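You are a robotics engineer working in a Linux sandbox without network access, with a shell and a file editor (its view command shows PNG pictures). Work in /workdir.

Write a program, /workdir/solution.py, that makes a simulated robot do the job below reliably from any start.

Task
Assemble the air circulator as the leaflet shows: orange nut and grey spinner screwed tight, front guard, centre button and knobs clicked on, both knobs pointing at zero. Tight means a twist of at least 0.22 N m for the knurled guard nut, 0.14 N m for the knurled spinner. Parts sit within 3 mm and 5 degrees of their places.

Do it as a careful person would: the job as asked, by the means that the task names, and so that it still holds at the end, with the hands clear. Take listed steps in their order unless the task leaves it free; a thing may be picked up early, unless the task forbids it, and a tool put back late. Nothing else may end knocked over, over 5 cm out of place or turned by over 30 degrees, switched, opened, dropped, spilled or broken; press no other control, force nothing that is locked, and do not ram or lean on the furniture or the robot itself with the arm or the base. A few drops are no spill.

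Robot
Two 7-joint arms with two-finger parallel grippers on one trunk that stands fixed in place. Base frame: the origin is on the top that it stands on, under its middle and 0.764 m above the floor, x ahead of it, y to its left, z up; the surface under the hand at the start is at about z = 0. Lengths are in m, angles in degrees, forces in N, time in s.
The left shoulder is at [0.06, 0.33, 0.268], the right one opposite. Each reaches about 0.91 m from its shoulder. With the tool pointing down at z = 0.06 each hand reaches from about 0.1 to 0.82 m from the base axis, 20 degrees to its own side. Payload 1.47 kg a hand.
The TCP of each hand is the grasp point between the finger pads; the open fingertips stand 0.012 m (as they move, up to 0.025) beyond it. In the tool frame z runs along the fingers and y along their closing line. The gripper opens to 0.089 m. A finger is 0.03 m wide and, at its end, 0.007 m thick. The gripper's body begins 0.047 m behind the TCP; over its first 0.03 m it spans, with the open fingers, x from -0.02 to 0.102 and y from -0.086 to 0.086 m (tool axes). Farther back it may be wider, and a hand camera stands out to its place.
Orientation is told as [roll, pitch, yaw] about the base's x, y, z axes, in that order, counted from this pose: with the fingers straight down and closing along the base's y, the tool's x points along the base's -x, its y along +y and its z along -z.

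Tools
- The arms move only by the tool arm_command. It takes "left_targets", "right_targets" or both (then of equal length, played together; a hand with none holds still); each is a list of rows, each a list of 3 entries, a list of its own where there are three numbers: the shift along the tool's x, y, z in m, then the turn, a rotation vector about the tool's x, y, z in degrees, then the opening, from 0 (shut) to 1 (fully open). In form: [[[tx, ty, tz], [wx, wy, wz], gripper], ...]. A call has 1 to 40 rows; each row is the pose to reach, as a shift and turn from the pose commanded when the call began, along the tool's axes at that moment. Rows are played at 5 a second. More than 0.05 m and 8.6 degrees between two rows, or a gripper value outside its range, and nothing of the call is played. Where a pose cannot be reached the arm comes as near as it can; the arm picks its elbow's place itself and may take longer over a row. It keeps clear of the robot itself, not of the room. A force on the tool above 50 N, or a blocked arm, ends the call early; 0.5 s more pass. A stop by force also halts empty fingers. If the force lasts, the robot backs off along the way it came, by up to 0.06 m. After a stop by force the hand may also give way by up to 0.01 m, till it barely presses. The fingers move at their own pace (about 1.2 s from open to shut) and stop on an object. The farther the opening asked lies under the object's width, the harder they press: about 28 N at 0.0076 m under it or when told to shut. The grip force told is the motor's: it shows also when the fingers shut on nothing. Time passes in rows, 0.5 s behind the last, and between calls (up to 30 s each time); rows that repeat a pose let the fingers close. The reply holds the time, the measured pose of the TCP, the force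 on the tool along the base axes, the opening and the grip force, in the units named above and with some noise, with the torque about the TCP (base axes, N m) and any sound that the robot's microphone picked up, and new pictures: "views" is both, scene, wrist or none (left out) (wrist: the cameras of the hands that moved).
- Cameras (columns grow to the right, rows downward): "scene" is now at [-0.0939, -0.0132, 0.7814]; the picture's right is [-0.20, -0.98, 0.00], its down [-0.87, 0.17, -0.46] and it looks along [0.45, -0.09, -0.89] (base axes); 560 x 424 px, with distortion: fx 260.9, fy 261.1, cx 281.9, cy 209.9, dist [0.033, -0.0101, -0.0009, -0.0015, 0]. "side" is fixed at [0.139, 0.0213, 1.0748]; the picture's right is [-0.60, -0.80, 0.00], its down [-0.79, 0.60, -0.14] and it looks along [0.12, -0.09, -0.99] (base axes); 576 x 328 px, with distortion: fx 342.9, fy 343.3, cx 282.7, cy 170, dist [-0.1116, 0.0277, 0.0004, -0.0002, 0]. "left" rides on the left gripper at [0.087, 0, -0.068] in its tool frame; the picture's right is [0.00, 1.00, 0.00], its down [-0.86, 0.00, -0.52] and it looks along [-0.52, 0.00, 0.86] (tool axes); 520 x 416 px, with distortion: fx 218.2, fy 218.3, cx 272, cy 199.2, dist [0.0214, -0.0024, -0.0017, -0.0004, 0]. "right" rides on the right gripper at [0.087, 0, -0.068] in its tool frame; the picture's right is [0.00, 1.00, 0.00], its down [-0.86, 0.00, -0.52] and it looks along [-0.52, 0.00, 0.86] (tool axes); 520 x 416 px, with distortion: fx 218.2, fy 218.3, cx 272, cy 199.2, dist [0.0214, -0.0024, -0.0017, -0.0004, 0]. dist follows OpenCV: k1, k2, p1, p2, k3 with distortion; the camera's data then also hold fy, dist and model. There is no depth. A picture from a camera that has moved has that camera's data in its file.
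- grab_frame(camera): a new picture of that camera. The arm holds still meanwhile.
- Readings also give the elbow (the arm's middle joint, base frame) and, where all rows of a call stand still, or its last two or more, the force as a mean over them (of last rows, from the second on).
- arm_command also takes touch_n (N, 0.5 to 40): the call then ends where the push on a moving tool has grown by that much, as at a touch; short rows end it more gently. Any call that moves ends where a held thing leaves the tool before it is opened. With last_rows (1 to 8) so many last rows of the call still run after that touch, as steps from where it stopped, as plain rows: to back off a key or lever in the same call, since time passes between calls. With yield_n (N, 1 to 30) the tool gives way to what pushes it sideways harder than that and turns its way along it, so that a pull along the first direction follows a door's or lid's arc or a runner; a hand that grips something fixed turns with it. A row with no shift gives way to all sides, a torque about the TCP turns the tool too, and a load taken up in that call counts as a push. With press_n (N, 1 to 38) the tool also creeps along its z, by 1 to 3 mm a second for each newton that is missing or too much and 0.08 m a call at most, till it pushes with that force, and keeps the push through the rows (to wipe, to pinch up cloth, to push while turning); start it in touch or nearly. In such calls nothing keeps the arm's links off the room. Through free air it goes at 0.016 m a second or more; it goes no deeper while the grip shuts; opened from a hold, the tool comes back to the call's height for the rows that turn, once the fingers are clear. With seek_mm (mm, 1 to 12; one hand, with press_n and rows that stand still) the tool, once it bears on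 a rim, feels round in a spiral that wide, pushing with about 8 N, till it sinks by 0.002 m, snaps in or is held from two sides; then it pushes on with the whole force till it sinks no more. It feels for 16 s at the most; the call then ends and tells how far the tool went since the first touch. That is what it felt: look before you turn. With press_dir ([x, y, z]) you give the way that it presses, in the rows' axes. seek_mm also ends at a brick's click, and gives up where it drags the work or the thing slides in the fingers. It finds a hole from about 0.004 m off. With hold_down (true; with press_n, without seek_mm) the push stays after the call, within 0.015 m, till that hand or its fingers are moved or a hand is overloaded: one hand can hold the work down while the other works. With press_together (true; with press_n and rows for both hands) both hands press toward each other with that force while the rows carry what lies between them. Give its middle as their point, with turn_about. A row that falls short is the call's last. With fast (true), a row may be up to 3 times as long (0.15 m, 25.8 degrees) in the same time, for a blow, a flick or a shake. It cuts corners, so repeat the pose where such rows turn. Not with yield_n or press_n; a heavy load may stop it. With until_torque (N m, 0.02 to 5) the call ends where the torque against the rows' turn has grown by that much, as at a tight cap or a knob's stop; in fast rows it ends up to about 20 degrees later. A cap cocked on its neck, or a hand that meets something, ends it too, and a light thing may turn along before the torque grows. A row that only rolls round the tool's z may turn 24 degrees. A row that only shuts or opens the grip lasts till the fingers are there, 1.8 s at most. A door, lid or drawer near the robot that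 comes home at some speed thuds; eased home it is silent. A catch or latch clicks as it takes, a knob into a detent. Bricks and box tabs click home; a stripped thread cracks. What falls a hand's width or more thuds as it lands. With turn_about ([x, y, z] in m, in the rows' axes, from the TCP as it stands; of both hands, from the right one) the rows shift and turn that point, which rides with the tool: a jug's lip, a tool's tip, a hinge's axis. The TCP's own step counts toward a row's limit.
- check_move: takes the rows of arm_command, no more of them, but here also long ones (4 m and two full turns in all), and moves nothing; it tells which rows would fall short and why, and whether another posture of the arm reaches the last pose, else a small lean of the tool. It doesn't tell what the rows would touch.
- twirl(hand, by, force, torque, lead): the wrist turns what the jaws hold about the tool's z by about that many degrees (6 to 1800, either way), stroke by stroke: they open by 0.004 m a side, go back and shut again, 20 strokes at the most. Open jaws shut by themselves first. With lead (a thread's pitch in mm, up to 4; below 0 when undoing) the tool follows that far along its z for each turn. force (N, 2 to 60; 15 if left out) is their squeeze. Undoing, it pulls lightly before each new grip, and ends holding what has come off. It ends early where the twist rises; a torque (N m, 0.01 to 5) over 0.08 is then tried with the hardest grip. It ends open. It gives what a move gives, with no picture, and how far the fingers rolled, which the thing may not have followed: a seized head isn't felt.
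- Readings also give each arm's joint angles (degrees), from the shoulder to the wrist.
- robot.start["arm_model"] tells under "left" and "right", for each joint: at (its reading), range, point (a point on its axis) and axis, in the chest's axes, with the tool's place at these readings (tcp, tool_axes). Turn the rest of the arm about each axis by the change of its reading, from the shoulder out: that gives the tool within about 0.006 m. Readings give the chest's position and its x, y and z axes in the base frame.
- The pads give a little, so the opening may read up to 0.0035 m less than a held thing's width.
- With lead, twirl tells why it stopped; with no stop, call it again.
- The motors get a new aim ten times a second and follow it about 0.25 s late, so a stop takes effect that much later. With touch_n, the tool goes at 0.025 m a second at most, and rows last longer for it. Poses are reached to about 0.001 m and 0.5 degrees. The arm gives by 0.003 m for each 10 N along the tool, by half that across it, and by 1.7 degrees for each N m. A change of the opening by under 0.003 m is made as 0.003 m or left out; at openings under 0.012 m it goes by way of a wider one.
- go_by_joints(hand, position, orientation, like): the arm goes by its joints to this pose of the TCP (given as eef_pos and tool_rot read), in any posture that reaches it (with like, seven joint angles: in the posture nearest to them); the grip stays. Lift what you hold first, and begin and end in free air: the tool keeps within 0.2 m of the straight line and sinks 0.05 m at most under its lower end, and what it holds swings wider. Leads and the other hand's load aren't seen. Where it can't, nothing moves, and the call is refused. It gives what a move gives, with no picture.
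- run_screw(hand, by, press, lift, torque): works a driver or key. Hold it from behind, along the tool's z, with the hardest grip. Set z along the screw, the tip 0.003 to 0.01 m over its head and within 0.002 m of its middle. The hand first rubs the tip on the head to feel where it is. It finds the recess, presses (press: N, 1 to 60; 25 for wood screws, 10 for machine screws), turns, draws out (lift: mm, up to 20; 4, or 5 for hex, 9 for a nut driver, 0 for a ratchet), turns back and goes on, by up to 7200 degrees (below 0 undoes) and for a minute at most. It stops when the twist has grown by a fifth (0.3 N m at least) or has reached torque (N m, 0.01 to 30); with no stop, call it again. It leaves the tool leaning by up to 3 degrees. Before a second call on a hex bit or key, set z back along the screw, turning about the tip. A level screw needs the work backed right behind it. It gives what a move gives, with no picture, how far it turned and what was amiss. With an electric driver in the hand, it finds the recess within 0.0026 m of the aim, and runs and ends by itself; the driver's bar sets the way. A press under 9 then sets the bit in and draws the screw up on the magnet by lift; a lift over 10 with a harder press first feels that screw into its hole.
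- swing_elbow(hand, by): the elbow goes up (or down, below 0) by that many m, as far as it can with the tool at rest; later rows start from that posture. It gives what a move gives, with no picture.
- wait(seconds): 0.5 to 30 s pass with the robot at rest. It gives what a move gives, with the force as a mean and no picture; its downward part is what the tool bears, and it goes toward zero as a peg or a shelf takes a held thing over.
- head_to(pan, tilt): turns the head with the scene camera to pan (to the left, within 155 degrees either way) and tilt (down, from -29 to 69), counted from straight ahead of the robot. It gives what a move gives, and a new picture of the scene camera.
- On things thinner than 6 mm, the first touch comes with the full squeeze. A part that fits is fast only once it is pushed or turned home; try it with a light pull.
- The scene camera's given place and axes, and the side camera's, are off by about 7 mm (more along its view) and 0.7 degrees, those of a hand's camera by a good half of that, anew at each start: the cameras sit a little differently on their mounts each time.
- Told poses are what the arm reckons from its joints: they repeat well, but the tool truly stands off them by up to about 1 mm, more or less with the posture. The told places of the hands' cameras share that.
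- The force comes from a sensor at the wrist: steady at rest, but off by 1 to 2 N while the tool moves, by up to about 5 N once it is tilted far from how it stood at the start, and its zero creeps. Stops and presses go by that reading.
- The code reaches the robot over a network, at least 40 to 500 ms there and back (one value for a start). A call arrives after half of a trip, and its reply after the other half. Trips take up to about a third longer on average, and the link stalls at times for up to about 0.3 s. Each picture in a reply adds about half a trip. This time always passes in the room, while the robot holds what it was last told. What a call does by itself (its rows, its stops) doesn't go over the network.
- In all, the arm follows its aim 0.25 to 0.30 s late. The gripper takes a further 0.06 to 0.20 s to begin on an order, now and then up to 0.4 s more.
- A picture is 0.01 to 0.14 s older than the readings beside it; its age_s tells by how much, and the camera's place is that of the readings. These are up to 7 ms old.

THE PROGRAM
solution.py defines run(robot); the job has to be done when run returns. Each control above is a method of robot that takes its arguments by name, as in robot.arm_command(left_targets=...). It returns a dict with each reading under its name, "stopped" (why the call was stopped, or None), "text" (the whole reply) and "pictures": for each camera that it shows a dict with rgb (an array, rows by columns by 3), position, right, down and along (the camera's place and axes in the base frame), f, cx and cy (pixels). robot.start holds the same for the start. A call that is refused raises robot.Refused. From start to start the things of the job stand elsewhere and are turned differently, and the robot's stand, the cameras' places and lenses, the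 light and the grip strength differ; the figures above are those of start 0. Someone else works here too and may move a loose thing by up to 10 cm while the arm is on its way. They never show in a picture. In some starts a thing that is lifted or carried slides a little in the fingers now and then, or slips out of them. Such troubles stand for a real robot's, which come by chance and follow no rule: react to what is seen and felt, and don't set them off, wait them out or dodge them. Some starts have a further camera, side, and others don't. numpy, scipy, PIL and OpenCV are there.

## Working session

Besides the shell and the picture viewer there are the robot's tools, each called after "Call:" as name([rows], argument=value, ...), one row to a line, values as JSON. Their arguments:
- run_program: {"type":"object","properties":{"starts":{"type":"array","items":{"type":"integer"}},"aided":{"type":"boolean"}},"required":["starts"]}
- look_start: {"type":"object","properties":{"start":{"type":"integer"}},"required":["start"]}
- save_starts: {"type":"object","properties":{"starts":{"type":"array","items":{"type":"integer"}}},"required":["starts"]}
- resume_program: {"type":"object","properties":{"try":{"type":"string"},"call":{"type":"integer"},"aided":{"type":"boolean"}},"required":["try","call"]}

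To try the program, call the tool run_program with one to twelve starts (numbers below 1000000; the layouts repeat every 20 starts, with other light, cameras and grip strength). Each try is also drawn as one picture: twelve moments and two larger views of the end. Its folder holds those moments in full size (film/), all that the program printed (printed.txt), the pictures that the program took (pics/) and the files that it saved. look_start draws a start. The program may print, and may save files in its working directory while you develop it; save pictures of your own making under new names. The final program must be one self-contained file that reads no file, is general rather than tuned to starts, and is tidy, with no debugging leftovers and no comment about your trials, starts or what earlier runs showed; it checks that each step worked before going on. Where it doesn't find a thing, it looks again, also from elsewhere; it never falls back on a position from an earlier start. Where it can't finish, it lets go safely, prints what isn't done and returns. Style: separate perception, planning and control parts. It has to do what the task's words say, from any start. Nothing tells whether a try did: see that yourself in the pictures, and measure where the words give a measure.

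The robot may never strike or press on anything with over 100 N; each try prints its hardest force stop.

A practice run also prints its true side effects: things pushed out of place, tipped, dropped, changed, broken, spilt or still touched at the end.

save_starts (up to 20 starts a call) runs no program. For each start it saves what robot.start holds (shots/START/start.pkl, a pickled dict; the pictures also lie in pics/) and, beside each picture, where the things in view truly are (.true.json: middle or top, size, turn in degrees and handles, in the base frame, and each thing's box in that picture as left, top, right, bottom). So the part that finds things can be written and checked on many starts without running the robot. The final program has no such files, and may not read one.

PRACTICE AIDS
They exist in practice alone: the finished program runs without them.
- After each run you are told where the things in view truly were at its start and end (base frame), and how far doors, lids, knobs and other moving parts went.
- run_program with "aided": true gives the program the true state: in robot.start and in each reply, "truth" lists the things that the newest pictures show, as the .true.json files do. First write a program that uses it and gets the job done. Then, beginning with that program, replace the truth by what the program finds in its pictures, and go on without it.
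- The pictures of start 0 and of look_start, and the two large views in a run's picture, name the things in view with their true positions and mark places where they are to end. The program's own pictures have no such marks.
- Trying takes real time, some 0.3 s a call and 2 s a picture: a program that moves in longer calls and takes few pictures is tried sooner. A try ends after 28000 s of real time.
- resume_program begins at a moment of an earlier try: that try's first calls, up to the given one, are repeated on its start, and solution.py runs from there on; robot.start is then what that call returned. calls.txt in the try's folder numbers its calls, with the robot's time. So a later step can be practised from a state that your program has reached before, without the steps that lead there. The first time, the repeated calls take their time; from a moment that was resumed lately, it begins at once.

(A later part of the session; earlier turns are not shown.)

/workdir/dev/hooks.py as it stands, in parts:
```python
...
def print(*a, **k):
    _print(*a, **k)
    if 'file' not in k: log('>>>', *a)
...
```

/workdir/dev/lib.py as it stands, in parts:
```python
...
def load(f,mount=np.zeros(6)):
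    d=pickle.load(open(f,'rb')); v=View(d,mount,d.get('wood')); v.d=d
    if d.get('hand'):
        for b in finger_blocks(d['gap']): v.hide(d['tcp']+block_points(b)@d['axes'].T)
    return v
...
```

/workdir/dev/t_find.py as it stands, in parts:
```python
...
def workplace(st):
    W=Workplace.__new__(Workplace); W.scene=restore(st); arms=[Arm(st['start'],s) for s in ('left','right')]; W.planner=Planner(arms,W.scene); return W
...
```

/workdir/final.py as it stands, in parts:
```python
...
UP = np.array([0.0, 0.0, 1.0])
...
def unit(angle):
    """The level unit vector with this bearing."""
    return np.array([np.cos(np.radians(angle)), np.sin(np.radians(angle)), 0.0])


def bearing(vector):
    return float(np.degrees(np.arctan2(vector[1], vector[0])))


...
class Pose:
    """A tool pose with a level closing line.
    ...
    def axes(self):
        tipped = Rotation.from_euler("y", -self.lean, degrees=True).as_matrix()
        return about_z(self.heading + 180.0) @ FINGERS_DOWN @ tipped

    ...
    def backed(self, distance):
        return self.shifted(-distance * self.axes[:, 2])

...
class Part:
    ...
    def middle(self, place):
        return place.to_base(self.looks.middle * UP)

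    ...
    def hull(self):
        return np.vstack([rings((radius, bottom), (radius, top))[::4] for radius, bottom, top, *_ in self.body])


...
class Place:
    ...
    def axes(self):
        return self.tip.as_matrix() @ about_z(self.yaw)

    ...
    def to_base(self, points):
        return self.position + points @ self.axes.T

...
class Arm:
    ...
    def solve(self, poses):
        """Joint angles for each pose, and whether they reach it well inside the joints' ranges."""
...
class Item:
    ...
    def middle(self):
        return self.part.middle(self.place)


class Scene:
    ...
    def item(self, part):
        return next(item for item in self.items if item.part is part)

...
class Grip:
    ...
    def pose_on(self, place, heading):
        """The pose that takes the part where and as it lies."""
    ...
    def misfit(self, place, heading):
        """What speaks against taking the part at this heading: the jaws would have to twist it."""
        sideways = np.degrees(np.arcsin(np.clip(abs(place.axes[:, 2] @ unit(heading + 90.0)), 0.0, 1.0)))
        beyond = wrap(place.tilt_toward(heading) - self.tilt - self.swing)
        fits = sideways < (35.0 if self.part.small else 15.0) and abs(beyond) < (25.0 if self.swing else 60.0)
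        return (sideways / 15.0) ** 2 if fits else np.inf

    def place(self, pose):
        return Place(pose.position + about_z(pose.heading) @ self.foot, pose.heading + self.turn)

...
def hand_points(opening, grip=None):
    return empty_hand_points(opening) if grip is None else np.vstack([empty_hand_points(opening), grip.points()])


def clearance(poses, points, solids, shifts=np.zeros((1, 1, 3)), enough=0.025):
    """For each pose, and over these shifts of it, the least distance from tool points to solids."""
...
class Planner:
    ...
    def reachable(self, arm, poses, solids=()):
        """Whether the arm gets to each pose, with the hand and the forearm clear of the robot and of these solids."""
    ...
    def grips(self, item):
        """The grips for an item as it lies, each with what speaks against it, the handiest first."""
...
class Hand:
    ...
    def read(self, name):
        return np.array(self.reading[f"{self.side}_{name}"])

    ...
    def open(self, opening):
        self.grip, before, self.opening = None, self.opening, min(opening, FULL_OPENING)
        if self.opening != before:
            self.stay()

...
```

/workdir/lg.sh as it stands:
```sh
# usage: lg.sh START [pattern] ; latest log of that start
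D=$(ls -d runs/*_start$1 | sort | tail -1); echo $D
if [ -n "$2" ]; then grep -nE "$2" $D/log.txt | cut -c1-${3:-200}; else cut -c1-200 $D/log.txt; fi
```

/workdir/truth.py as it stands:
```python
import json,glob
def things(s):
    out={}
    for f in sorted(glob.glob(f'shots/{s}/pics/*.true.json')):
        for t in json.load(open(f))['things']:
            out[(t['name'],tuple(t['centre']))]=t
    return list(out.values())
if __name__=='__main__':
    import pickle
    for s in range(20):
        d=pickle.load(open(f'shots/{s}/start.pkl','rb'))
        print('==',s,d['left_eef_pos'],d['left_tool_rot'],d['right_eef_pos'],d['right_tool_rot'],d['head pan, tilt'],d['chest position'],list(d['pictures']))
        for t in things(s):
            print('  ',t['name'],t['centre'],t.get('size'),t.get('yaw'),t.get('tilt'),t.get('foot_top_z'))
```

```bash
cd /workdir && cat dev/t_cover.py; cat dev/t_plan.py | head -30; ls runs | tail -40 | tr '\n' ' '; grep -l "has moved" runs/0[4-7]*/printed.txt | wc -l; ls -d runs/0[4-7]* | wc -l
```

```text
import sys; A=sys.argv[1:]; sys.argv=sys.argv[:1]
exec(open('dev/t_plan.py').read().split("if __name__")[0])
def lying(part,xy,tilt,b,sc):
    tip=tipping(tilt,b); mid=at_height(xy,sc.ground(at_height(xy,0))+part.half_height(tilt))
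    return Place(mid-tip.apply(part.height/2*UP),tip=tip)
rng=np.random.default_rng(int(A[0])); res=Counter()
for n in range(int(A[1])):
    s=int(rng.integers(20)); st=pickle.load(open(f'shots/{s}/start.pkl','rb')); sc=scene_of(s); P=Planner([Arm(st,'left'),Arm(st,'right')],sc)
    k=int(rng.choice([0,1,3,5,5,7,7])); it=sc.items[k]; part=it.part
    for j in sc.items[:k]: j.mounted=True
    tilt=float(rng.choice([0,0,90,180])) if k!=3 else 0.
    while True:
        xy=sc.stand.position+rng.uniform(0.05,0.17)*unit(rng.uniform(0,360)); it.place=lying(part,xy,tilt,rng.uniform(0,360),sc); hull=it.place.to_base(part.hull())+0.0005*UP
        if min(so.distance(hull).min() for so in sc.solids(it))>0 and xy[0]>0.15 and min(so.distance(it.middle) for so in sc.solids(it))>0: break
    it.astray=True; solids=sc.solids(it); bottom=hull[:,2].min(); higher=[so for so in solids if so.top>bottom+0.005]; t0=time.time()
    tier=next((i for i,o in enumerate((part.opening,part.width+0.009)) if P.picks(it,o,higher)),None)
    b=sc.blocker(it); key='ok%d'%tier if tier is not None else 'blocker' if b else 'NONE'; res[key]+=1
    if tier is None: print(n,s,part.name,k,tilt,(sc.stand.to_local(xy)[:2]*1e3).round(),'stand',(sc.stand.position[:2]*1e3).round(),round(sc.stand.yaw),b and b.part.name,'%.0fs'%(time.time()-t0),flush=True)
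print(res)
exec(open('dev/lib.py').read())
from truth import things
def scene_of(s):
    T=things(s); sc=Scene(); g=lambda k:[t for t in T if k in t['name']]
    b=(g('kit board') or [dict(centre=np.array(g('motor')[0]['centre'])+[0.023,0,0],yaw=-90)])[0]; sc.board=Area(Place(at_height(b['centre'],BOARD_TOP),b['yaw']+90),np.array([0.17,0.38]))
    t=g('motor')[0]; sc.stand=Place(at_height(np.array(t['centre'])+0.038*unit(t['yaw']+90),BOARD_TOP),t['yaw']+90)
    kn=sorted(g('knob'),key=lambda t:-t['centre'][1])
    nominal={'knob':(-.09,-.29),'front guard':(.065,-.27),'centre button':(-.09,-.2),'spinner':(-.085,-.125),'guard nut':(.01,-.125)}
    for i,it in enumerate(sc.items):
        c=kn[i:i+1] if i<2 else g(KEY[it.part.name])
        it.place=Place(at_height(c[0]['centre'],BOARD_TOP),c[0]['yaw']+90) if c else Place(sc.board.place.to_base(np.r_[nominal[it.part.name],0]))
    return sc
def fmt(p,it,goal):
    a=p.arm; return f"{it.part.name[:3]}:{a.side[0]}{p.grip.lean:+.0f}/{a.roll(p.grip.pose(it.place.position,p.pick_heading)):.0f},{a.roll(p.grip.pose(goal,p.put_heading)):.0f}/{p.cost:.1f}".replace('+0','')
if __name__=='__main__':
  for s in map(int,sys.argv[1:]) if len(sys.argv)>1 else range(20):
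    st=pickle.load(open(f'shots/{s}/start.pkl','rb')); sc=scene_of(s); P=Planner([Arm(st,'left'),Arm(st,'right')],sc); out=[]; t0=time.time()
    def prepare(it):
        for k in range(2):
            p=P.mounting(it)
            if p is not None and p.cost<2.5: return p
            r=P.relocation(it)
            if r is None: out.append('NO-RELOC'); return p
            if p is not None and r[0]>p.cost-0.7: return p
            out.append('['+fmt(r[1],it,r[2])+str(np.round(sc.board.place.to_local(r[2])[:2]*1e3).astype(int))+']')
            it.place=Place(r[2],it.place.yaw+r[1].put_heading-r[1].pick_heading)
        return P.mounting(it)
    for it in sc.items:
        if it.part is REAR_GUARD:
            for later in sc.items[3:]: prepare(later)
067_start300 067_start301 067_start302 067_start303 067_start304 067_start305 067_start306 067_start307 067_start308 067_start309 067_start310 067_start311 068_start412 068_start413 068_start414 068_start415 068_start416 068_start417 068_start418 068_start419 068_start420 068_start421 068_start422 068_start423 069_start15 069_start3 070_start35 070_start36 071_start500 071_start502 071_start504 071_start505 071_start509 071_start510 071_start512 071_start513 071_start514 071_start515 071_start518 071_start519 36
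109
```

```bash
cd /workdir && for s in 505 518 509 513 514 515; do sh lg.sh $s "INJECT|>>>|FOUND|RELOC" 190 | tail -n +1 | head -24; echo; done
```

```text
runs/071_start505
213:        RELOC guard nut (np.float64(0.9), 'right lean 0.0 swing 0.0 tilt 0.0 open 0.072 pick 300 put 350 cost 0.7', array([ 0.3107, -0.1342,  0.009 ]))
223:>>> Mishap: the guard nut has moved.
225:        RELOC guard nut (np.float64(0.9), 'right lean 0.0 swing 0.0 tilt 0.0 open 0.072 pick 70 put 350 cost 0.5', array([ 0.3107, -0.1342,  0.009 ]))
231:>>> Mishap: the guard nut has moved.
500:        INJECT rotor
503:>>> Mishap: the rotor was dropped on purpose.
542:        FOUND lost False astray True rotor [0.3317 0.0667 0.137 ] tilt 23 toward -85 q0.66 err [ 5.7  1.7 -0. ] true tilt 25
543:        RELOC rotor (np.float64(0.0), 'left lean 0.0 swing 0.0 tilt 0.0 open 0.060 pick 300 put 330 cost 1.1', array([0.283 , 0.2148, 0.009 ]))
588:        FOUND lost False astray False rotor [0.2847 0.2146 0.022 ] tilt 0 toward 0 q0.93 err [ 3.7  3.6 -0. ] true tilt 0
656:        INJECT spinner
659:>>> Mishap: the spinner was dropped on purpose.
699:        FOUND lost False astray True spinner [0.3155 0.0286 0.1184] tilt 94 toward 142 q0.71 err [ 1.5 -1.4  1.4] true tilt 90
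700:        RELOC spinner None
701:>>> Moving the rotor to get at the spinner.
702:        RELOC rotor (np.float64(0.0), 'left lean 0.0 swing 0.0 tilt 0.0 open 0.060 pick 320 put 340 cost 0.0', array([0.3231, 0.2244, 0.009 ]))
745:        FOUND lost False astray False rotor [0.3232 0.2241 0.022 ] tilt 0 toward 0 q0.91 err [4.2 3.1 0. ] true tilt 0
782:        FOUND lost False astray True spinner [0.3153 0.0292 0.119 ] tilt 94 toward 146 q0.87 err [ 1.3 -0.8  2. ] true tilt 90
783:        RELOC spinner (np.float64(24.7), 'right lean 13.0 swing 0.0 tilt -90.0 open 0.055 pick 0 put 100 cost 24.7', array([ 0.2235, -0.081 ,  0.009 ]))
855:        FOUND lost False astray True spinner [ 0.2247 -0.0837  0.0241] tilt 86 toward -119 q0.73 err [ 0.7 -0.7  0.1] true tilt 85
856:        RELOC spinner (np.float64(15.1), 'left lean 0.0 swing 0.0 tilt 90.0 open 0.055 pick 240 put 290 cost 15.1', array([ 0.2235, -0.081 ,  0.009 ]))
923:        FOUND lost False astray True spinner [ 0.223  -0.0784  0.0241] tilt 86 toward -68 q0.80 err [1.  0.6 0.1] true tilt 85
924:        RELOC spinner (np.float64(0.0), 'right lean -35.0 swing 68.0 tilt 22.0 open 0.055 pick 290 put 100 cost 0.5', array([ 0.2235, -0.081 ,  0.009 ]))
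1005:        FOUND lost False astray False spinner [ 0.2255 -0.0874  0.019 ] tilt 0 toward 0 q0.97 err [ 0.5 -0.4  0. ] true tilt 0

runs/071_start518
72:        RELOC knob (np.float64(0.2), 'left lean 26.0 swing 0.0 tilt 0.0 open 0.050 pick 350 put 300 cost 2.6', array([0.1897, 0.1141, 0.009 ]))
88:>>> Mishap: the knob is not where it was.
127:        FOUND lost False astray False knob [0.2536 0.3891 0.0175] tilt 0 toward 0 q0.99 err [ 0.6  1.1 -0.5] true tilt 0
129:        RELOC knob (np.float64(0.1), 'left lean 13.0 swing 0.0 tilt 0.0 open 0.050 pick 340 put 300 cost 2.1', array([0.1897, 0.1141, 0.009 ]))
137:>>> Mishap: the knob is not where it was.
176:        FOUND lost False astray True knob [0.2537 0.3889 0.0175] tilt 0 toward 0 q0.98 err [ 0.7  0.9 -0.5] true tilt 0
177:        RELOC knob (np.float64(0.3), 'left lean -13.0 swing 0.0 tilt 0.0 open 0.050 pick 140 put 10 cost 3.8', array([0.1897, 0.1141, 0.009 ]))
236:        FOUND lost False astray False knob [0.1917 0.1146 0.0175] tilt 0 toward 0 q0.99 err [ 0.7  1.6 -0.5] true tilt 0
248:>>> Mishap: the knob has moved.
320:        RELOC knob (np.float64(0.0), 'right lean 13.0 swing 0.0 tilt 0.0 open 0.050 pick 40 put 70 cost 1.7', array([ 0.1605, -0.0061,  0.009 ]))
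487:>>> Mishap: the guard nut slipped out of the fingers.
517:        FOUND lost False astray False guard nut [ 0.3186 -0.0314  0.015 ] tilt 0 toward 0 q1.00 err [ 0.6  0.6 -0. ] true tilt 0
608:        INJECT rotor
611:>>> Mishap: the rotor was dropped on purpose.
758:        FOUND lost True astray False rotor [0.2638 0.2076 0.209 ] tilt 0 toward 0 q0.00 err [-39.2 -12.4 143. ] true tilt 80
759:>>> Mishap: the rotor is nowhere to be seen.
912:        FOUND lost True astray False rotor [0.2638 0.2076 0.209 ] tilt 0 toward 0 q0.00 err [-39.2 -12.4 143. ] true tilt 80
913:>>> Mishap: the rotor is nowhere to be seen.
921:>>> Not done: the rotor is not mounted; the spinner is not mounted; the front guard is not mounted; the centre button is not mounted.

runs/071_start509
134:        RELOC knob (np.float64(0.3), 'left lean 19.0 swing 0.0 tilt 0.0 open 0.050 pick 10 put 290 cost 2.5', array([0.3725, 0.2085, 0.009 ]))
247:        RELOC guard nut (np.float64(1.1), 'left lean 0.0 swing 0.0 tilt 0.0 open 0.072 pick 270 put 340 cost 0.2', array([ 0.2712, -0.0928,  0.009 ]))
399:>>> Mishap: the rotor slipped out of the fingers.
430:        FOUND lost False astray False rotor [0.2134 0.2299 0.022 ] tilt 0 toward 0 q0.94 err [ 3.4  1.9 -0. ] true tilt 0
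454:>>> Mishap: the rotor slipped out of the fingers.
494:        FOUND lost False astray True rotor [0.285  0.0548 0.1409] tilt 31 toward -128 q0.65 err [ 4.  -0.2  0.9] true tilt 32
495:        RELOC rotor (np.float64(0.0), 'left lean 0.0 swing 0.0 tilt 0.0 open 0.060 pick 230 put 350 cost 0.7', array([0.3399, 0.2559, 0.009 ]))
546:        FOUND lost False astray False rotor [0.3394 0.255  0.022 ] tilt 0 toward 0 q0.90 err [-2.6  2.  -0. ] true tilt 0
614:        INJECT spinner
617:>>> Mishap: the spinner was dropped on purpose.
780:        FOUND lost False astray True spinner [0.2736 0.0074 0.1397] tilt 118 toward 54 q0.67 err [-0.4 -2.6  0.7] true tilt 98
781:        RELOC spinner None
782:>>> Moving the rotor to get at the spinner.
783:        RELOC rotor (np.float64(0.0), 'left lean 0.0 swing 0.0 tilt 0.0 open 0.060 pick 280 put 350 cost 0.0', array([0.3399, 0.2559, 0.009 ]))
806:>>> Mishap: the rotor is caught.
844:        FOUND lost False astray True rotor [0.3087 0.0683 0.131 ] tilt 0 toward 0 q0.00 err [-0.3  3.3  0. ] true tilt 2
845:        RELOC rotor (np.float64(0.1), 'left lean 0.0 swing 0.0 tilt 0.0 open 0.060 pick 250 put 350 cost 0.1', array([0.3399, 0.2559, 0.009 ]))
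855:>>> Mishap: the rotor is caught.
892:        FOUND lost False astray True rotor [0.3088 0.0681 0.131 ] tilt 0 toward 0 q0.00 err [-1.2  3.1  0. ] true tilt 2
893:        RELOC rotor (np.float64(0.1), 'left lean 0.0 swing 0.0 tilt 0.0 open 0.060 pick 20 put 350 cost 0.1', array([0.3399, 0.2559, 0.009 ]))
905:>>> Mishap: the rotor is caught.
942:        FOUND lost False astray True rotor [0.3082 0.0683 0.131 ] tilt 0 toward 0 q0.00 err [-1.8  3.3  0. ] true tilt 2
943:        RELOC rotor (np.float64(0.2), 'left lean 0.0 swing 0.0 tilt 0.0 open 0.060 pick 220 put 350 cost 0.2', array([0.3399, 0.2559, 0.009 ]))

runs/071_start513
93:>>> Mishap: the knob slipped out of the fingers.
133:        FOUND lost False astray False knob [0.301  0.0464 0.0175] tilt 0 toward 0 q0.95 err [ 0.  -0.6 -0.5] true tilt 0
135:        RELOC knob (np.float64(0.1), 'left lean 19.0 swing 0.0 tilt 0.0 open 0.035 pick 230 put 340 cost 4.5', array([0.2722, 0.1034, 0.009 ]))
156:>>> Mishap: the knob has moved.
158:        RELOC knob (np.float64(0.1), 'right lean -7.0 swing 0.0 tilt 0.0 open 0.035 pick 40 put 20 cost 3.7', array([0.2722, 0.1034, 0.009 ]))
316:        RELOC guard nut (np.float64(0.5), 'right lean 0.0 swing 0.0 tilt 0.0 open 0.072 pick 270 put 330 cost 0.2', array([ 0.2542, -0.4976,  0.009 ]))
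340:        RELOC spinner (np.float64(0.0), 'right lean 13.0 swing 0.0 tilt 0.0 open 0.055 pick 340 put 350 cost 1.8', array([ 0.3082, -0.3459,  0.009 ]))
434:        INJECT guard nut
437:>>> Mishap: the guard nut was dropped on purpose.
477:        FOUND lost False astray False guard nut [ 0.4118 -0.3332  0.015 ] tilt 0 toward 0 q0.89 err [-0.2 -0.2 -0. ] true tilt 0
479:        RELOC guard nut (np.float64(0.5), 'right lean 13.0 swing 0.0 tilt 0.0 open 0.072 pick 280 put 0 cost 2.5', array([ 0.2542, -0.4976,  0.009 ]))
603:        INJECT rotor
606:>>> Mishap: the rotor was dropped on purpose.
639:        FOUND lost False astray True rotor [ 0.3074 -0.0658  0.0276] tilt 16 toward 65 q0.70 err [ 3.4  1.2 -1.4] true tilt 14
640:        RELOC rotor (np.float64(0.0), 'right lean 0.0 swing 0.0 tilt 0.0 open 0.060 pick 60 put 50 cost 0.0', array([ 0.3083, -0.0195,  0.009 ]))
691:        FOUND lost False astray False rotor [ 0.3095 -0.0189  0.022 ] tilt 0 toward 0 q0.93 err [ 3.5  1.1 -0. ] true tilt 0
759:        INJECT spinner
762:>>> Mishap: the spinner was dropped on purpose.
802:        FOUND lost False astray True spinner [ 0.4532 -0.155   0.1177] tilt 92 toward -141 q0.80 err [ 0.2 -1.   0.7] true tilt 85
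803:        RELOC spinner None
804:>>> Moving the rotor to get at the spinner.
805:        RELOC rotor (np.float64(0.0), 'right lean 0.0 swing 0.0 tilt 0.0 open 0.060 pick 20 put 50 cost 0.0', array([ 0.3684, -0.0102,  0.009 ]))
852:        FOUND lost False astray False rotor [ 0.3682 -0.0117  0.022 ] tilt 0 toward 0 q0.93 err [ 3.2  1.3 -0. ] true tilt 0

runs/071_start514
73:        RELOC knob (np.float64(0.3), 'left lean 19.0 swing 0.0 tilt 0.0 open 0.050 pick 350 put 290 cost 2.2', array([0.3725, 0.1085, 0.009 ]))
164:        RELOC knob (np.float64(0.7), 'right lean 19.0 swing 0.0 tilt 0.0 open 0.050 pick 10 put 130 cost 3.8', array([ 0.2725, -0.2015,  0.009 ]))
255:        RELOC guard nut (np.float64(1.2), 'right lean 0.0 swing 0.0 tilt 0.0 open 0.072 pick 280 put 340 cost 0.5', array([ 0.2712, -0.1928,  0.009 ]))
277:        RELOC spinner (np.float64(1.1), 'right lean 0.0 swing 0.0 tilt 0.0 open 0.055 pick 100 put 150 cost 1.4', array([ 0.4235, -0.1705,  0.009 ]))
340:        INJECT rear guard
343:>>> Mishap: the rear guard was dropped on purpose.
383:        FOUND lost False astray True rear guard [0.2975 0.1178 0.0478] tilt 10 toward -17 q0.96 err [0.5 0.8 1.8] true tilt 10
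384:        RELOC rear guard (np.float64(0.1), 'left lean 0.0 swing 0.0 tilt 0.0 open 0.030 pick 330 put 330 cost 0.1', array([0.3515, 0.2475, 0.009 ]))
440:        FOUND lost False astray False rear guard [0.353  0.2465 0.032 ] tilt 0 toward 0 q1.00 err [-0.   0.5  0. ] true tilt 0
658:        INJECT spinner
661:>>> Mishap: the spinner was dropped on purpose.
701:        FOUND lost False astray True spinner [ 0.2809 -0.091   0.1349] tilt 170 toward -16 q0.79 err [-1.1 -2.   0.9] true tilt 170
702:        RELOC spinner None
703:>>> Moving the rotor to get at the spinner.
704:        RELOC rotor (np.float64(0.0), 'left lean 0.0 swing 0.0 tilt 0.0 open 0.060 pick 280 put 320 cost 0.0', array([0.2799, 0.1559, 0.009 ]))
761:        FOUND lost False astray False rotor [0.2802 0.1563 0.022 ] tilt 0 toward 0 q0.93 err [ 3.2  4.3 -0. ] true tilt 0
812:        FOUND lost False astray True spinner [ 0.2798 -0.0837  0.1127] tilt 171 toward 114 q0.84 err [-0.2  0.3  0.7] true tilt 180
813:        RELOC spinner None
814:>>> Mishap: the spinner is out of reach.
1033:        FOUND lost False astray True spinner [ 0.2821 -0.0823  0.1171] tilt 138 toward 28 q0.54 err [2.1 1.7 5.1] true tilt 176
1034:        RELOC spinner None
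1035:>>> Moving the rotor to get at the spinner.
1036:        RELOC rotor (np.float64(0.0), 'left lean 0.0 swing 0.0 tilt 0.0 open 0.060 pick 300 put 330 cost 0.0', array([0.2399, 0.1459, 0.009 ]))

runs/071_start515
76:        RELOC knob (np.float64(0.2), 'right lean 19.0 swing 0.0 tilt 0.0 open 0.050 pick 330 put 100 cost 2.2', array([ 0.1936, -0.118 ,  0.009 ]))
235:        RELOC spinner (np.float64(0.0), 'right lean 19.0 swing 0.0 tilt 0.0 open 0.055 pick 10 put 100 cost 2.2', array([ 0.1848, -0.1068,  0.009 ]))
451:        INJECT spinner
454:>>> Mishap: the spinner was dropped on purpose.
494:        FOUND lost False astray True spinner [ 0.3152 -0.1387  0.1185] tilt 76 toward -31 q0.77 err [0.2 0.3 1.5] true tilt 85
495:        RELOC spinner None
496:>>> Moving the rotor to get at the spinner.
497:        RELOC rotor (np.float64(0.0), 'right lean 0.0 swing 0.0 tilt 0.0 open 0.060 pick 30 put 60 cost 0.0', array([0.3224, 0.0485, 0.009 ]))
512:>>> Mishap: the rotor slipped out of the fingers.
542:        FOUND lost False astray False rotor [0.3264 0.0338 0.022 ] tilt 0 toward 0 q0.98 err [4.4 2.8 0. ] true tilt 0
544:        RELOC spinner (np.float64(20.9), 'right lean 0.0 swing 0.0 tilt -90.0 open 0.055 pick 120 put 80 cost 20.9', array([0.206, 0.053, 0.009]))
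550:>>> Mishap: the fingers did not close on the spinner.
590:        FOUND lost False astray True spinner [ 0.3204 -0.1443  0.118 ] tilt 89 toward 16 q0.86 err [1.4 0.7 1. ] true tilt 90
591:        RELOC spinner None
592:>>> Mishap: the spinner is out of reach.
788:        FOUND lost False astray True spinner [ 0.3185 -0.1456  0.1174] tilt 99 toward 8 q0.64 err [-0.5  0.4  0.4] true tilt 90
789:        RELOC spinner None
790:>>> Moving the rotor to get at the spinner.
791:        RELOC rotor (np.float64(0.0), 'right lean 0.0 swing 0.0 tilt 0.0 open 0.060 pick 30 put 50 cost 0.0', array([0.3425, 0.0583, 0.009 ]))
852:        FOUND lost False astray False rotor [0.3431 0.059  0.022 ] tilt 0 toward 0 q1.00 err [ 5.1  2.  -0. ] true tilt 0
1048:        FOUND lost False astray True spinner [ 0.3186 -0.1457  0.1175] tilt 96 toward 8 q0.65 err [-0.4  0.3  0.5] true tilt 90
1049:        RELOC spinner None
1050:>>> Moving the rotor to get at the spinner.
```

```bash
cd /workdir && cat > dev/t_rad.py <<'E'
_a=__import__('sys').argv; __name__='x'; exec(open('dev/t_find.py').read())
st=pickle.load(open('runs/071_start500/state_424.pkl','rb')); W=workplace(st); sc=W.scene; P=W.planner
arm=P.arms[1]
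rs=np.arange(0.05,0.8,0.005)
for lean,roll in ((0,0),(19,0),(26,0),(33,0),(40,0),(19,75),(26,75),(26,130),(-26,0),(-26,75),(-35,75),(-57,75)):
    out=[]
    for z in (0.035,0.12,0.2,0.28,0.32,0.36,0.42):
        ps=[Pose(arm.base+r*unit(20)+z*UP,20+roll,lean) for r in rs]
        ok=arm.solve(ps)[1]; out.append(f'z{z}:{rs[ok].min():.3f}-{rs[ok].max():.3f}' if ok.any() else '-')
    print(lean,roll,*out)
E
python dev/t_rad.py; sh lg.sh 505 "INJECT|>>>|FOUND|RELOC" 190 | tail -n +25
```

```text
0 0 z0.035:0.245-0.725 z0.12:0.210-0.715 z0.2:0.050-0.700 z0.28:0.050-0.670 z0.32:0.050-0.650 z0.36:0.050-0.625 z0.42:0.050-0.585
19 0 z0.035:0.155-0.640 z0.12:0.115-0.630 z0.2:0.050-0.610 z0.28:0.050-0.580 z0.32:0.050-0.560 z0.36:0.050-0.535 z0.42:0.050-0.490
26 0 z0.035:0.125-0.605 z0.12:0.090-0.600 z0.2:0.050-0.580 z0.28:0.050-0.550 z0.32:0.050-0.530 z0.36:0.050-0.505 z0.42:0.050-0.465
33 0 z0.035:0.095-0.575 z0.12:0.060-0.570 z0.2:0.050-0.550 z0.28:0.050-0.520 z0.32:0.050-0.500 z0.36:0.050-0.480 z0.42:0.050-0.440
40 0 z0.035:0.065-0.545 z0.12:0.050-0.540 z0.2:0.050-0.525 z0.28:0.050-0.495 z0.32:0.050-0.480 z0.36:0.050-0.455 z0.42:0.050-0.415
19 75 z0.035:0.200-0.695 z0.12:0.170-0.690 z0.2:0.050-0.675 z0.28:0.050-0.645 z0.32:0.050-0.625 z0.36:0.050-0.605 z0.42:0.050-0.565
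26 75 z0.035:0.180-0.685 z0.12:0.145-0.680 z0.2:0.050-0.665 z0.28:0.050-0.640 z0.32:0.050-0.620 z0.36:0.050-0.600 z0.42:0.050-0.560
26 130 z0.035:0.260-0.785 z0.12:0.275-0.785 z0.2:0.050-0.770 z0.28:0.050-0.750 z0.32:0.050-0.735 z0.36:0.050-0.715 z0.42:0.050-0.680
-26 0 z0.035:0.745-0.795 z0.12:0.675-0.795 z0.2:0.290-0.795 z0.28:0.130-0.790 z0.32:0.080-0.775 z0.36:0.050-0.760 z0.42:0.050-0.725
-26 75 z0.035:0.230-0.745 z0.12:0.215-0.740 z0.2:0.060-0.725 z0.28:0.060-0.700 z0.32:0.055-0.685 z0.36:0.055-0.665 z0.42:0.055-0.630
-35 75 z0.035:0.210-0.745 z0.12:0.200-0.745 z0.2:0.075-0.735 z0.28:0.075-0.710 z0.32:0.070-0.695 z0.36:0.070-0.680 z0.42:0.065-0.645
-57 75 z0.035:0.470-0.740 z0.12:0.295-0.745 z0.2:0.145-0.745 z0.28:0.110-0.730 z0.32:0.105-0.720 z0.36:0.095-0.705 z0.42:0.085-0.680
1169:        INJECT front guard
1172:>>> Mishap: the front guard was dropped on purpose.
1213:        FOUND lost False astray True front guard [ 0.4716 -0.1509  0.0369] tilt 158 toward -173 q0.85 err [ 0.6 -1.9 -0.1] true tilt 158
1214:        RELOC front guard None
1215:>>> Mishap: the front guard is out of reach.
1251:        FOUND lost False astray True front guard [ 0.4716 -0.1505  0.0372] tilt 158 toward -173 q0.86 err [ 0.6 -1.5  0.2] true tilt 158
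1252:        RELOC front guard None
1253:>>> Mishap: the front guard is out of reach.
1261:>>> Not done: the front guard is not mounted; the centre button is not mounted.
```

```bash
cd /workdir && for d in runs/0[4-7]*; do s=$(grep -h "slipped" $d/printed.txt | sed 's/Mishap: the //; s/ slipped.*//' | tr '\n' ','); e=$(grep -hE "assembled|Not done" $d/printed.txt | cut -c1-50); [ -n "$s" ] && echo "$(basename $d) $s -> $e"; done
```

```text
049_start102 Trying again: the front guard, -> Not done: the front guard is not mounted; the cent
049_start104 Trying again: the rotor,Trying again: the front guard,Trying again: the front guard, -> Not done: the front guard is not mounted; the cent
049_start107 Trying again: the knob, -> Not done: the knob is not mounted; the knob is not
049_start109 Trying again: the front guard, -> Not done: the front guard is not mounted; the cent
049_start114 Trying again: the spinner, -> Not done: the rear guard is not mounted; the guard
049_start116 Trying again: the front guard,Trying again: the front guard, -> Not done: the front guard is not mounted; the cent
049_start120 Trying again: the front guard,Trying again: the front guard, -> Not done: the front guard is not mounted; the cent
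049_start123 Trying again: the rotor,Trying again: the spinner,Trying again: the spinner, -> Not done: the spinner is not mounted; the front gu
049_start125 Trying again: the front guard,Trying again: the front guard,Trying again: the front guard,Trying again: the front guard, -> Not done: the front guard is not mounted; the cent
050_start107 rotor, -> Not done: the rotor is not mounted; the spinner is
050_start114 rear guard, -> The air circulator is assembled.
051_start142 knob,front guard, -> Not done: the centre button is not mounted.
051_start147 front guard,centre button,centre button, -> The air circulator is assembled.
051_start148 rotor, -> Not done: the rotor is not mounted; the spinner is
052_start201 guard nut, -> The air circulator is assembled.
052_start202 rear guard,spinner, -> The air circulator is assembled.
052_start207 rear guard, -> The air circulator is assembled.
052_start208 guard nut, -> Not done: a knob is fast but does not point at zer
052_start211 rear guard, -> The air circulator is assembled.
060_start155 knob,spinner, -> The air circulator is assembled.
060_start156 spinner, -> Not done: a knob is fast but does not point at zer
060_start158 rear guard, -> Not done: the rear guard is not mounted; the guard
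067_start302 front guard, -> The air circulator is assembled.
067_start303 centre button, -> The air circulator is assembled.
067_start306 rear guard, -> The air circulator is assembled.
067_start308 guard nut, -> The air circulator is assembled.
068_start414 guard nut, -> The air circulator is assembled.
068_start415 centre button, -> Not done: the rear guard is not mounted; the guard
068_start422 rotor,rotor, -> The air circulator is assembled.
070_start36 knob,front guard, -> The air circulator is assembled.
071_start502 knob,knob, -> The air circulator is assembled.
071_start509 rotor,rotor, -> Not done: the rotor is not mounted; the spinner is
071_start510 guard nut, -> The air circulator is assembled.
071_start513 knob,rotor,rotor,rotor,rotor, -> Not done: the rotor is not mounted; the spinner is
071_start515 rotor,rotor, -> Not done: the spinner is not mounted; the front gu
071_start518 guard nut, -> Not done: the rotor is not mounted; the spinner is
071_start519 guard nut, -> Not done: the guard nut is not mounted; the rotor 
```

```bash
cd /workdir && for s in 513 514 515; do sh lg.sh $s "STATE|>>>|FOUND|RELOC" 170 | awk '/spinner was dropped/{f=1} f' | head -32; echo; done
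```

```text
762:>>> Mishap: the spinner was dropped on purpose.
764:        STATE 604
802:        FOUND lost False astray True spinner [ 0.4532 -0.155   0.1177] tilt 92 toward -141 q0.80 err [ 0.2 -1.   0.7] true tilt 85
803:        RELOC spinner None
804:>>> Moving the rotor to get at the spinner.
805:        RELOC rotor (np.float64(0.0), 'right lean 0.0 swing 0.0 tilt 0.0 open 0.060 pick 20 put 50 cost 0.0', array([ 0.3684, -0.0102,  0.009 ]))
825:        STATE 642
852:        FOUND lost False astray False rotor [ 0.3682 -0.0117  0.022 ] tilt 0 toward 0 q0.93 err [ 3.2  1.3 -0. ] true tilt 0
853:        STATE 660
889:        FOUND lost False astray True spinner [ 0.453  -0.1547  0.1178] tilt 91 toward -140 q0.83 err [0.  0.3 0.8] true tilt 85
890:        RELOC spinner None
891:>>> Mishap: the spinner is out of reach.
892:        STATE 677
935:        STATE 712
972:        FOUND lost False astray True spinner [ 0.4548 -0.1549  0.1158] tilt 110 toward -130 q0.74 err [ 1.8  0.1 -1.2] true tilt 85
973:        RELOC spinner None
974:>>> Moving the rotor to get at the spinner.
975:        RELOC rotor (np.float64(0.0), 'right lean 0.0 swing 0.0 tilt 0.0 open 0.060 pick 20 put 50 cost 0.0', array([ 0.3684, -0.0102,  0.009 ]))
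990:>>> Mishap: the rotor slipped out of the fingers.
992:        STATE 745
1016:        FOUND lost False astray False rotor [ 0.3818 -0.037   0.022 ] tilt 0 toward 0 q0.93 err [ 3.8  2.  -0. ] true tilt 0
1017:        STATE 764
1057:        STATE 796
1058:        RELOC spinner None
1059:>>> Moving the rotor to get at the spinner.
1060:        RELOC rotor (np.float64(0.0), 'right lean 0.0 swing 0.0 tilt 0.0 open 0.060 pick 20 put 50 cost 0.0', array([ 0.3684, -0.0102,  0.009 ]))
1070:>>> Mishap: the rotor slipped out of the fingers.
1072:        STATE 806
1106:        FOUND lost False astray False rotor [ 0.4002 -0.1993  0.131 ] tilt 0 toward 0 q0.00 err [ 4.2 -1.3 -0. ] true tilt 0
1107:        STATE 825
1141:        STATE 853
1142:        RELOC spinner None

661:>>> Mishap: the spinner was dropped on purpose.
663:        STATE 539
701:        FOUND lost False astray True spinner [ 0.2809 -0.091   0.1349] tilt 170 toward -16 q0.79 err [-1.1 -2.   0.9] true tilt 170
702:        RELOC spinner None
703:>>> Moving the rotor to get at the spinner.
704:        RELOC rotor (np.float64(0.0), 'left lean 0.0 swing 0.0 tilt 0.0 open 0.060 pick 280 put 320 cost 0.0', array([0.2799, 0.1559, 0.009 ]))
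737:        STATE 590
761:        FOUND lost False astray False rotor [0.2802 0.1563 0.022 ] tilt 0 toward 0 q0.93 err [ 3.2  4.3 -0. ] true tilt 0
762:        STATE 609
812:        FOUND lost False astray True spinner [ 0.2798 -0.0837  0.1127] tilt 171 toward 114 q0.84 err [-0.2  0.3  0.7] true tilt 180
813:        RELOC spinner None
814:>>> Mishap: the spinner is out of reach.
815:        STATE 640
868:        STATE 685
1033:        FOUND lost False astray True spinner [ 0.2821 -0.0823  0.1171] tilt 138 toward 28 q0.54 err [2.1 1.7 5.1] true tilt 176
1034:        RELOC spinner None
1035:>>> Moving the rotor to get at the spinner.
1036:        RELOC rotor (np.float64(0.0), 'left lean 0.0 swing 0.0 tilt 0.0 open 0.060 pick 300 put 330 cost 0.0', array([0.2399, 0.1459, 0.009 ]))
1056:        STATE 818
1079:        FOUND lost False astray False rotor [0.2401 0.1464 0.022 ] tilt 0 toward 0 q0.92 err [ 2.1  4.4 -0. ] true tilt 0
1080:        STATE 836
1121:        STATE 869
1261:        FOUND lost True astray True spinner [ 0.2821 -0.0823  0.1171] tilt 138 toward 28 q0.54 err [3.1 2.7 5.1] true tilt 177
1262:>>> Moving the rotor to get at the spinner.
1263:        RELOC rotor (np.float64(0.0), 'left lean 0.0 swing 0.0 tilt 0.0 open 0.060 pick 300 put 330 cost 0.0', array([0.3499, 0.1559, 0.009 ]))
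1295:        STATE 991
1318:        FOUND lost False astray False rotor [0.3518 0.156  0.022 ] tilt 0 toward 0 q0.91 err [ 1.8  5.  -0. ] true tilt 0
1319:        STATE 1009
1360:        STATE 1042
1500:        FOUND lost True astray True spinner [ 0.2821 -0.0823  0.1171] tilt 138 toward 28 q0.54 err [2.1 3.7 5.1] true tilt 176
1501:>>> Moving the rotor to get at the spinner.
1502:        RELOC rotor (np.float64(0.0), 'left lean 0.0 swing 0.0 tilt 0.0 open 0.060 pick 300 put 330 cost 0.0', array([0.3499, 0.1559, 0.009 ]))

454:>>> Mishap: the spinner was dropped on purpose.
456:        STATE 391
494:        FOUND lost False astray True spinner [ 0.3152 -0.1387  0.1185] tilt 76 toward -31 q0.77 err [0.2 0.3 1.5] true tilt 85
495:        RELOC spinner None
496:>>> Moving the rotor to get at the spinner.
497:        RELOC rotor (np.float64(0.0), 'right lean 0.0 swing 0.0 tilt 0.0 open 0.060 pick 30 put 60 cost 0.0', array([0.3224, 0.0485, 0.009 ]))
512:>>> Mishap: the rotor slipped out of the fingers.
514:        STATE 425
542:        FOUND lost False astray False rotor [0.3264 0.0338 0.022 ] tilt 0 toward 0 q0.98 err [4.4 2.8 0. ] true tilt 0
543:        STATE 444
544:        RELOC spinner (np.float64(20.9), 'right lean 0.0 swing 0.0 tilt -90.0 open 0.055 pick 120 put 80 cost 20.9', array([0.206, 0.053, 0.009]))
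550:>>> Mishap: the fingers did not close on the spinner.
553:        STATE 451
590:        FOUND lost False astray True spinner [ 0.3204 -0.1443  0.118 ] tilt 89 toward 16 q0.86 err [1.4 0.7 1. ] true tilt 90
591:        RELOC spinner None
592:>>> Mishap: the spinner is out of reach.
593:        STATE 469
632:        STATE 500
788:        FOUND lost False astray True spinner [ 0.3185 -0.1456  0.1174] tilt 99 toward 8 q0.64 err [-0.5  0.4  0.4] true tilt 90
789:        RELOC spinner None
790:>>> Moving the rotor to get at the spinner.
791:        RELOC rotor (np.float64(0.0), 'right lean 0.0 swing 0.0 tilt 0.0 open 0.060 pick 30 put 50 cost 0.0', array([0.3425, 0.0583, 0.009 ]))
824:        STATE 639
852:        FOUND lost False astray False rotor [0.3431 0.059  0.022 ] tilt 0 toward 0 q1.00 err [ 5.1  2.  -0. ] true tilt 0
853:        STATE 658
893:        STATE 690
1048:        FOUND lost False astray True spinner [ 0.3186 -0.1457  0.1175] tilt 96 toward 8 q0.65 err [-0.4  0.3  0.5] true tilt 90
1049:        RELOC spinner None
1050:>>> Moving the rotor to get at the spinner.
1051:        RELOC rotor (np.float64(0.0), 'right lean 0.0 swing 0.0 tilt 0.0 open 0.060 pick 30 put 50 cost 0.0', array([0.3425, 0.0583, 0.009 ]))
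1084:        STATE 828
1112:        FOUND lost False astray False rotor [0.3431 0.0591 0.022 ] tilt 0 toward 0 q0.98 err [5.1 1.1 0. ] true tilt 0
```

```bash
cd /workdir && cat > dev/t_g.py <<'E'
_a=__import__('sys').argv; __name__='x'; exec(open('dev/t_find.py').read())
ims=[]
for run,n in (('071_start513',677),('071_start514',640),('071_start515',469),('071_start509',None)):
    if n is None: continue
    st=pickle.load(open(f'runs/{run}/state_{n}.pkl','rb')); W=workplace(st); sc=W.scene; item=sc.items[5]
    d=item.middle-sc.stand.position
    print(run,'r',np.hypot(*d[:2]),'bearing',bearing(d),'axis',bearing(item.place.axes[:,2]),item.place.tilt)
    fs=sorted(glob.glob(f'runs/{run}/*spinner_look_round.pkl'))
    best=[]
    for f in fs:
        dd=pickle.load(open(f,'rb'))
        if not dd['state']['items'][4][4] and np.linalg.norm(dd['tcp'][:2]-item.middle[:2])<0.01: best.append(dd)
    for dd in best[:3] if run!='071_start515' else best[-3:]:
        ims.append(dd['rgb'])
from PIL import Image
rows=[np.hstack(ims[i:i+3]) for i in range(0,len(ims)-2,3)]
Image.fromarray(np.vstack(rows)).save('v/ing.png')
E
python dev/t_g.py; sh lg.sh 515 | sed -n 543,553p
```

```text
071_start513 r 0.06892627593239907 bearing 39.59455673570328 axis -140.47959438042622 90.6479934571534
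071_start514 r 0.059156787514685984 bearing -119.54281623625556 axis 113.93460205054691 170.9579011476837
071_start515 r 0.0691604385617741 bearing -166.12886545664915 axis 15.821279962906788 89.19428291117318
        FOUND lost False astray False rotor [0.3264 0.0338 0.022 ] tilt 0 toward 0 q0.98 err [4.4 2.8 0. ] true tilt 0
        STATE 444
        RELOC spinner (np.float64(20.9), 'right lean 0.0 swing 0.0 tilt -90.0 open 0.055 pick 120 put 80 cost 20.9', array([0.206, 0.053, 0.009]))
1009.7 r spinner:bring_back.relocate.grasp arm_co1  [0.3263 0.034  0.2075] h168.8 l0.0 F[ 0.5  0.2 -0.1] Mz0.0 g0.0548 q3 14
1012.0 r spinner:grasp.travel.travel go_by_  [ 0.2943 -0.1028  0.2262] h120.1 l16.0 F[0.2 0.2 0. ] Mz-0.01 g0.0548 q3 1
1013.8 r spinner:relocate.grasp.close_on arm_co3  [ 0.3037 -0.1185  0.1645] h120.1 l16.0 F[0.5 0.1 0.4] Mz-0.01 g0.0548 q3 -1
1016.5 r spinner:grasp.close_on.feel arm_co8  [ 0.3078 -0.1262  0.1297] h119.6 l16.5 F[ 0.5 -0.2  0.2] Mz-0.01 g0.0548 q3 -1
1018.6 r spinner:relocate.grasp.close_on arm_co1  [ 0.3074 -0.1275  0.1305] h119.3 l16.3 F[-2.  -2.7  3.5] Mz-0.3 g0.0235 q3 -1
>>> Mishap: the fingers did not close on the spinner.
1020.7 r -:free arm_co1  [ 0.3074 -0.1276  0.1304] h119.1 l16.3 F[0.3 0.  0.1] Mz0.0 g0.0332 q3 -1
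1022.3 r -:free arm_co3  [ 0.2991 -0.1123  0.1879] h119.7 l16.6 F[ 0.2  0.2 -0.2] Mz0.0 g0.0332 q3 1
```

View /workdir/v/ing.png

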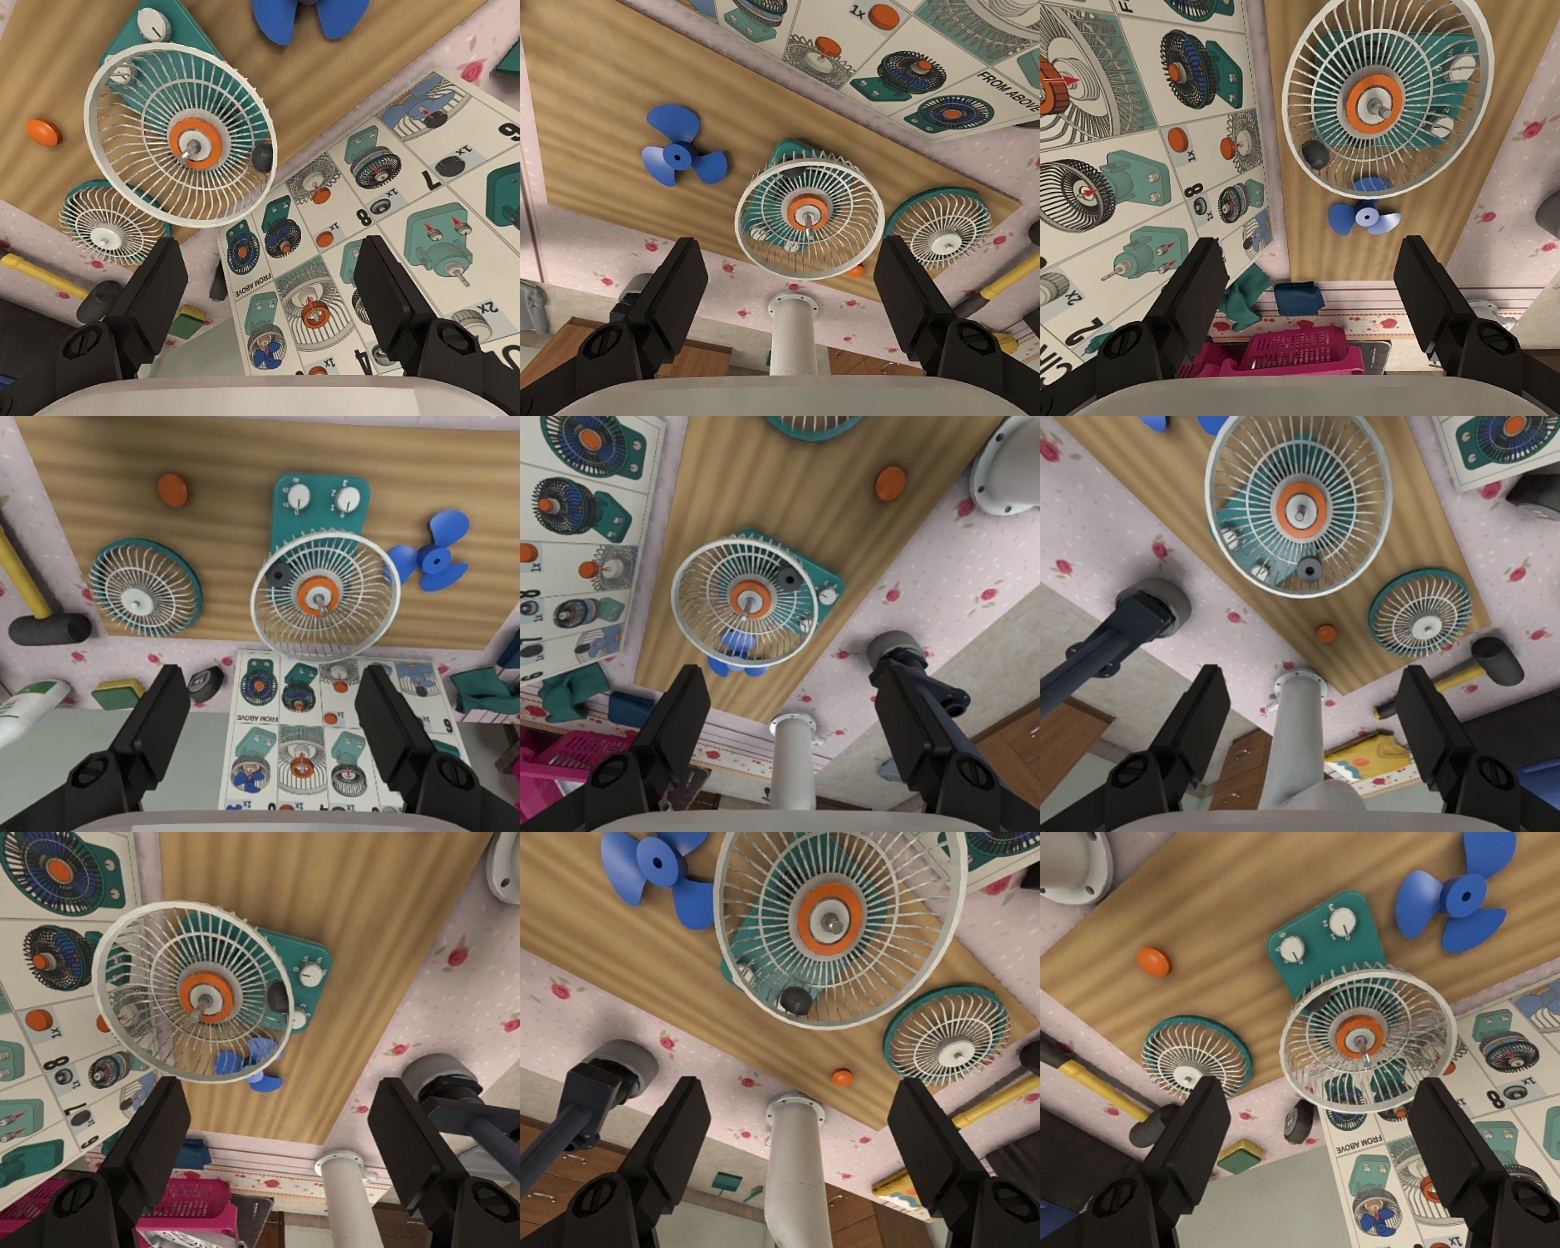

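```bash
cd /workdir && cat > dev/t_g2.py <<'E'
_a=__import__('sys').argv; __name__='x'; exec(open('dev/t_find.py').read())
for run,n in (('071_start513',677),('071_start514',640),('071_start515',469)):
    st=pickle.load(open(f'runs/{run}/state_{n}.pkl','rb')); W=workplace(st); sc=W.scene; P=W.planner; item=sc.items[5]; part=item.part; item.astray=True
    solids=sc.solids(item); bottom = item.place.to_base(part.hull())[:, 2].min(); higher = [s for s in solids if s.top > bottom + 0.005]
    res=[]
    for b,g in P.grips(item):
        for h in P.HEADINGS:
            if not np.isfinite(g.misfit(item.place,h)): continue
            p=g.pose_on(item.place,h); pts=hand_points(part.width+0.009)
            shifts=(-p.axes[:,2]*np.array([[0.0],[0.025],[0.06],[0.10]]))[None]
            room=clearance([p],pts,higher,shifts)[0]
            if room>0: res.append((round(room*1e3,1),g.lean,round(p.lean),h,g.foot.round(3).tolist(),[bool(P.reachable(a,[p,p.backed(.1)]).all()) for a in P.arms]))
    print(run,bottom,len(res)); [print('  ',r) for r in sorted(res,reverse=True)[:8]]
E
python dev/t_g2.py
```

```text
071_start513 0.10268069933487949 0
071_start514 0.10049668984248167 2
   (np.float64(2.0), 0.0, 5, np.float64(240.0), [0.01, -0.0, -0.03], [True, False])
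   (np.float64(2.0), 0.0, -5, np.float64(60.0), [-0.01, 0.0, -0.03], [True, True])
071_start515 0.10288211794457357 0
```

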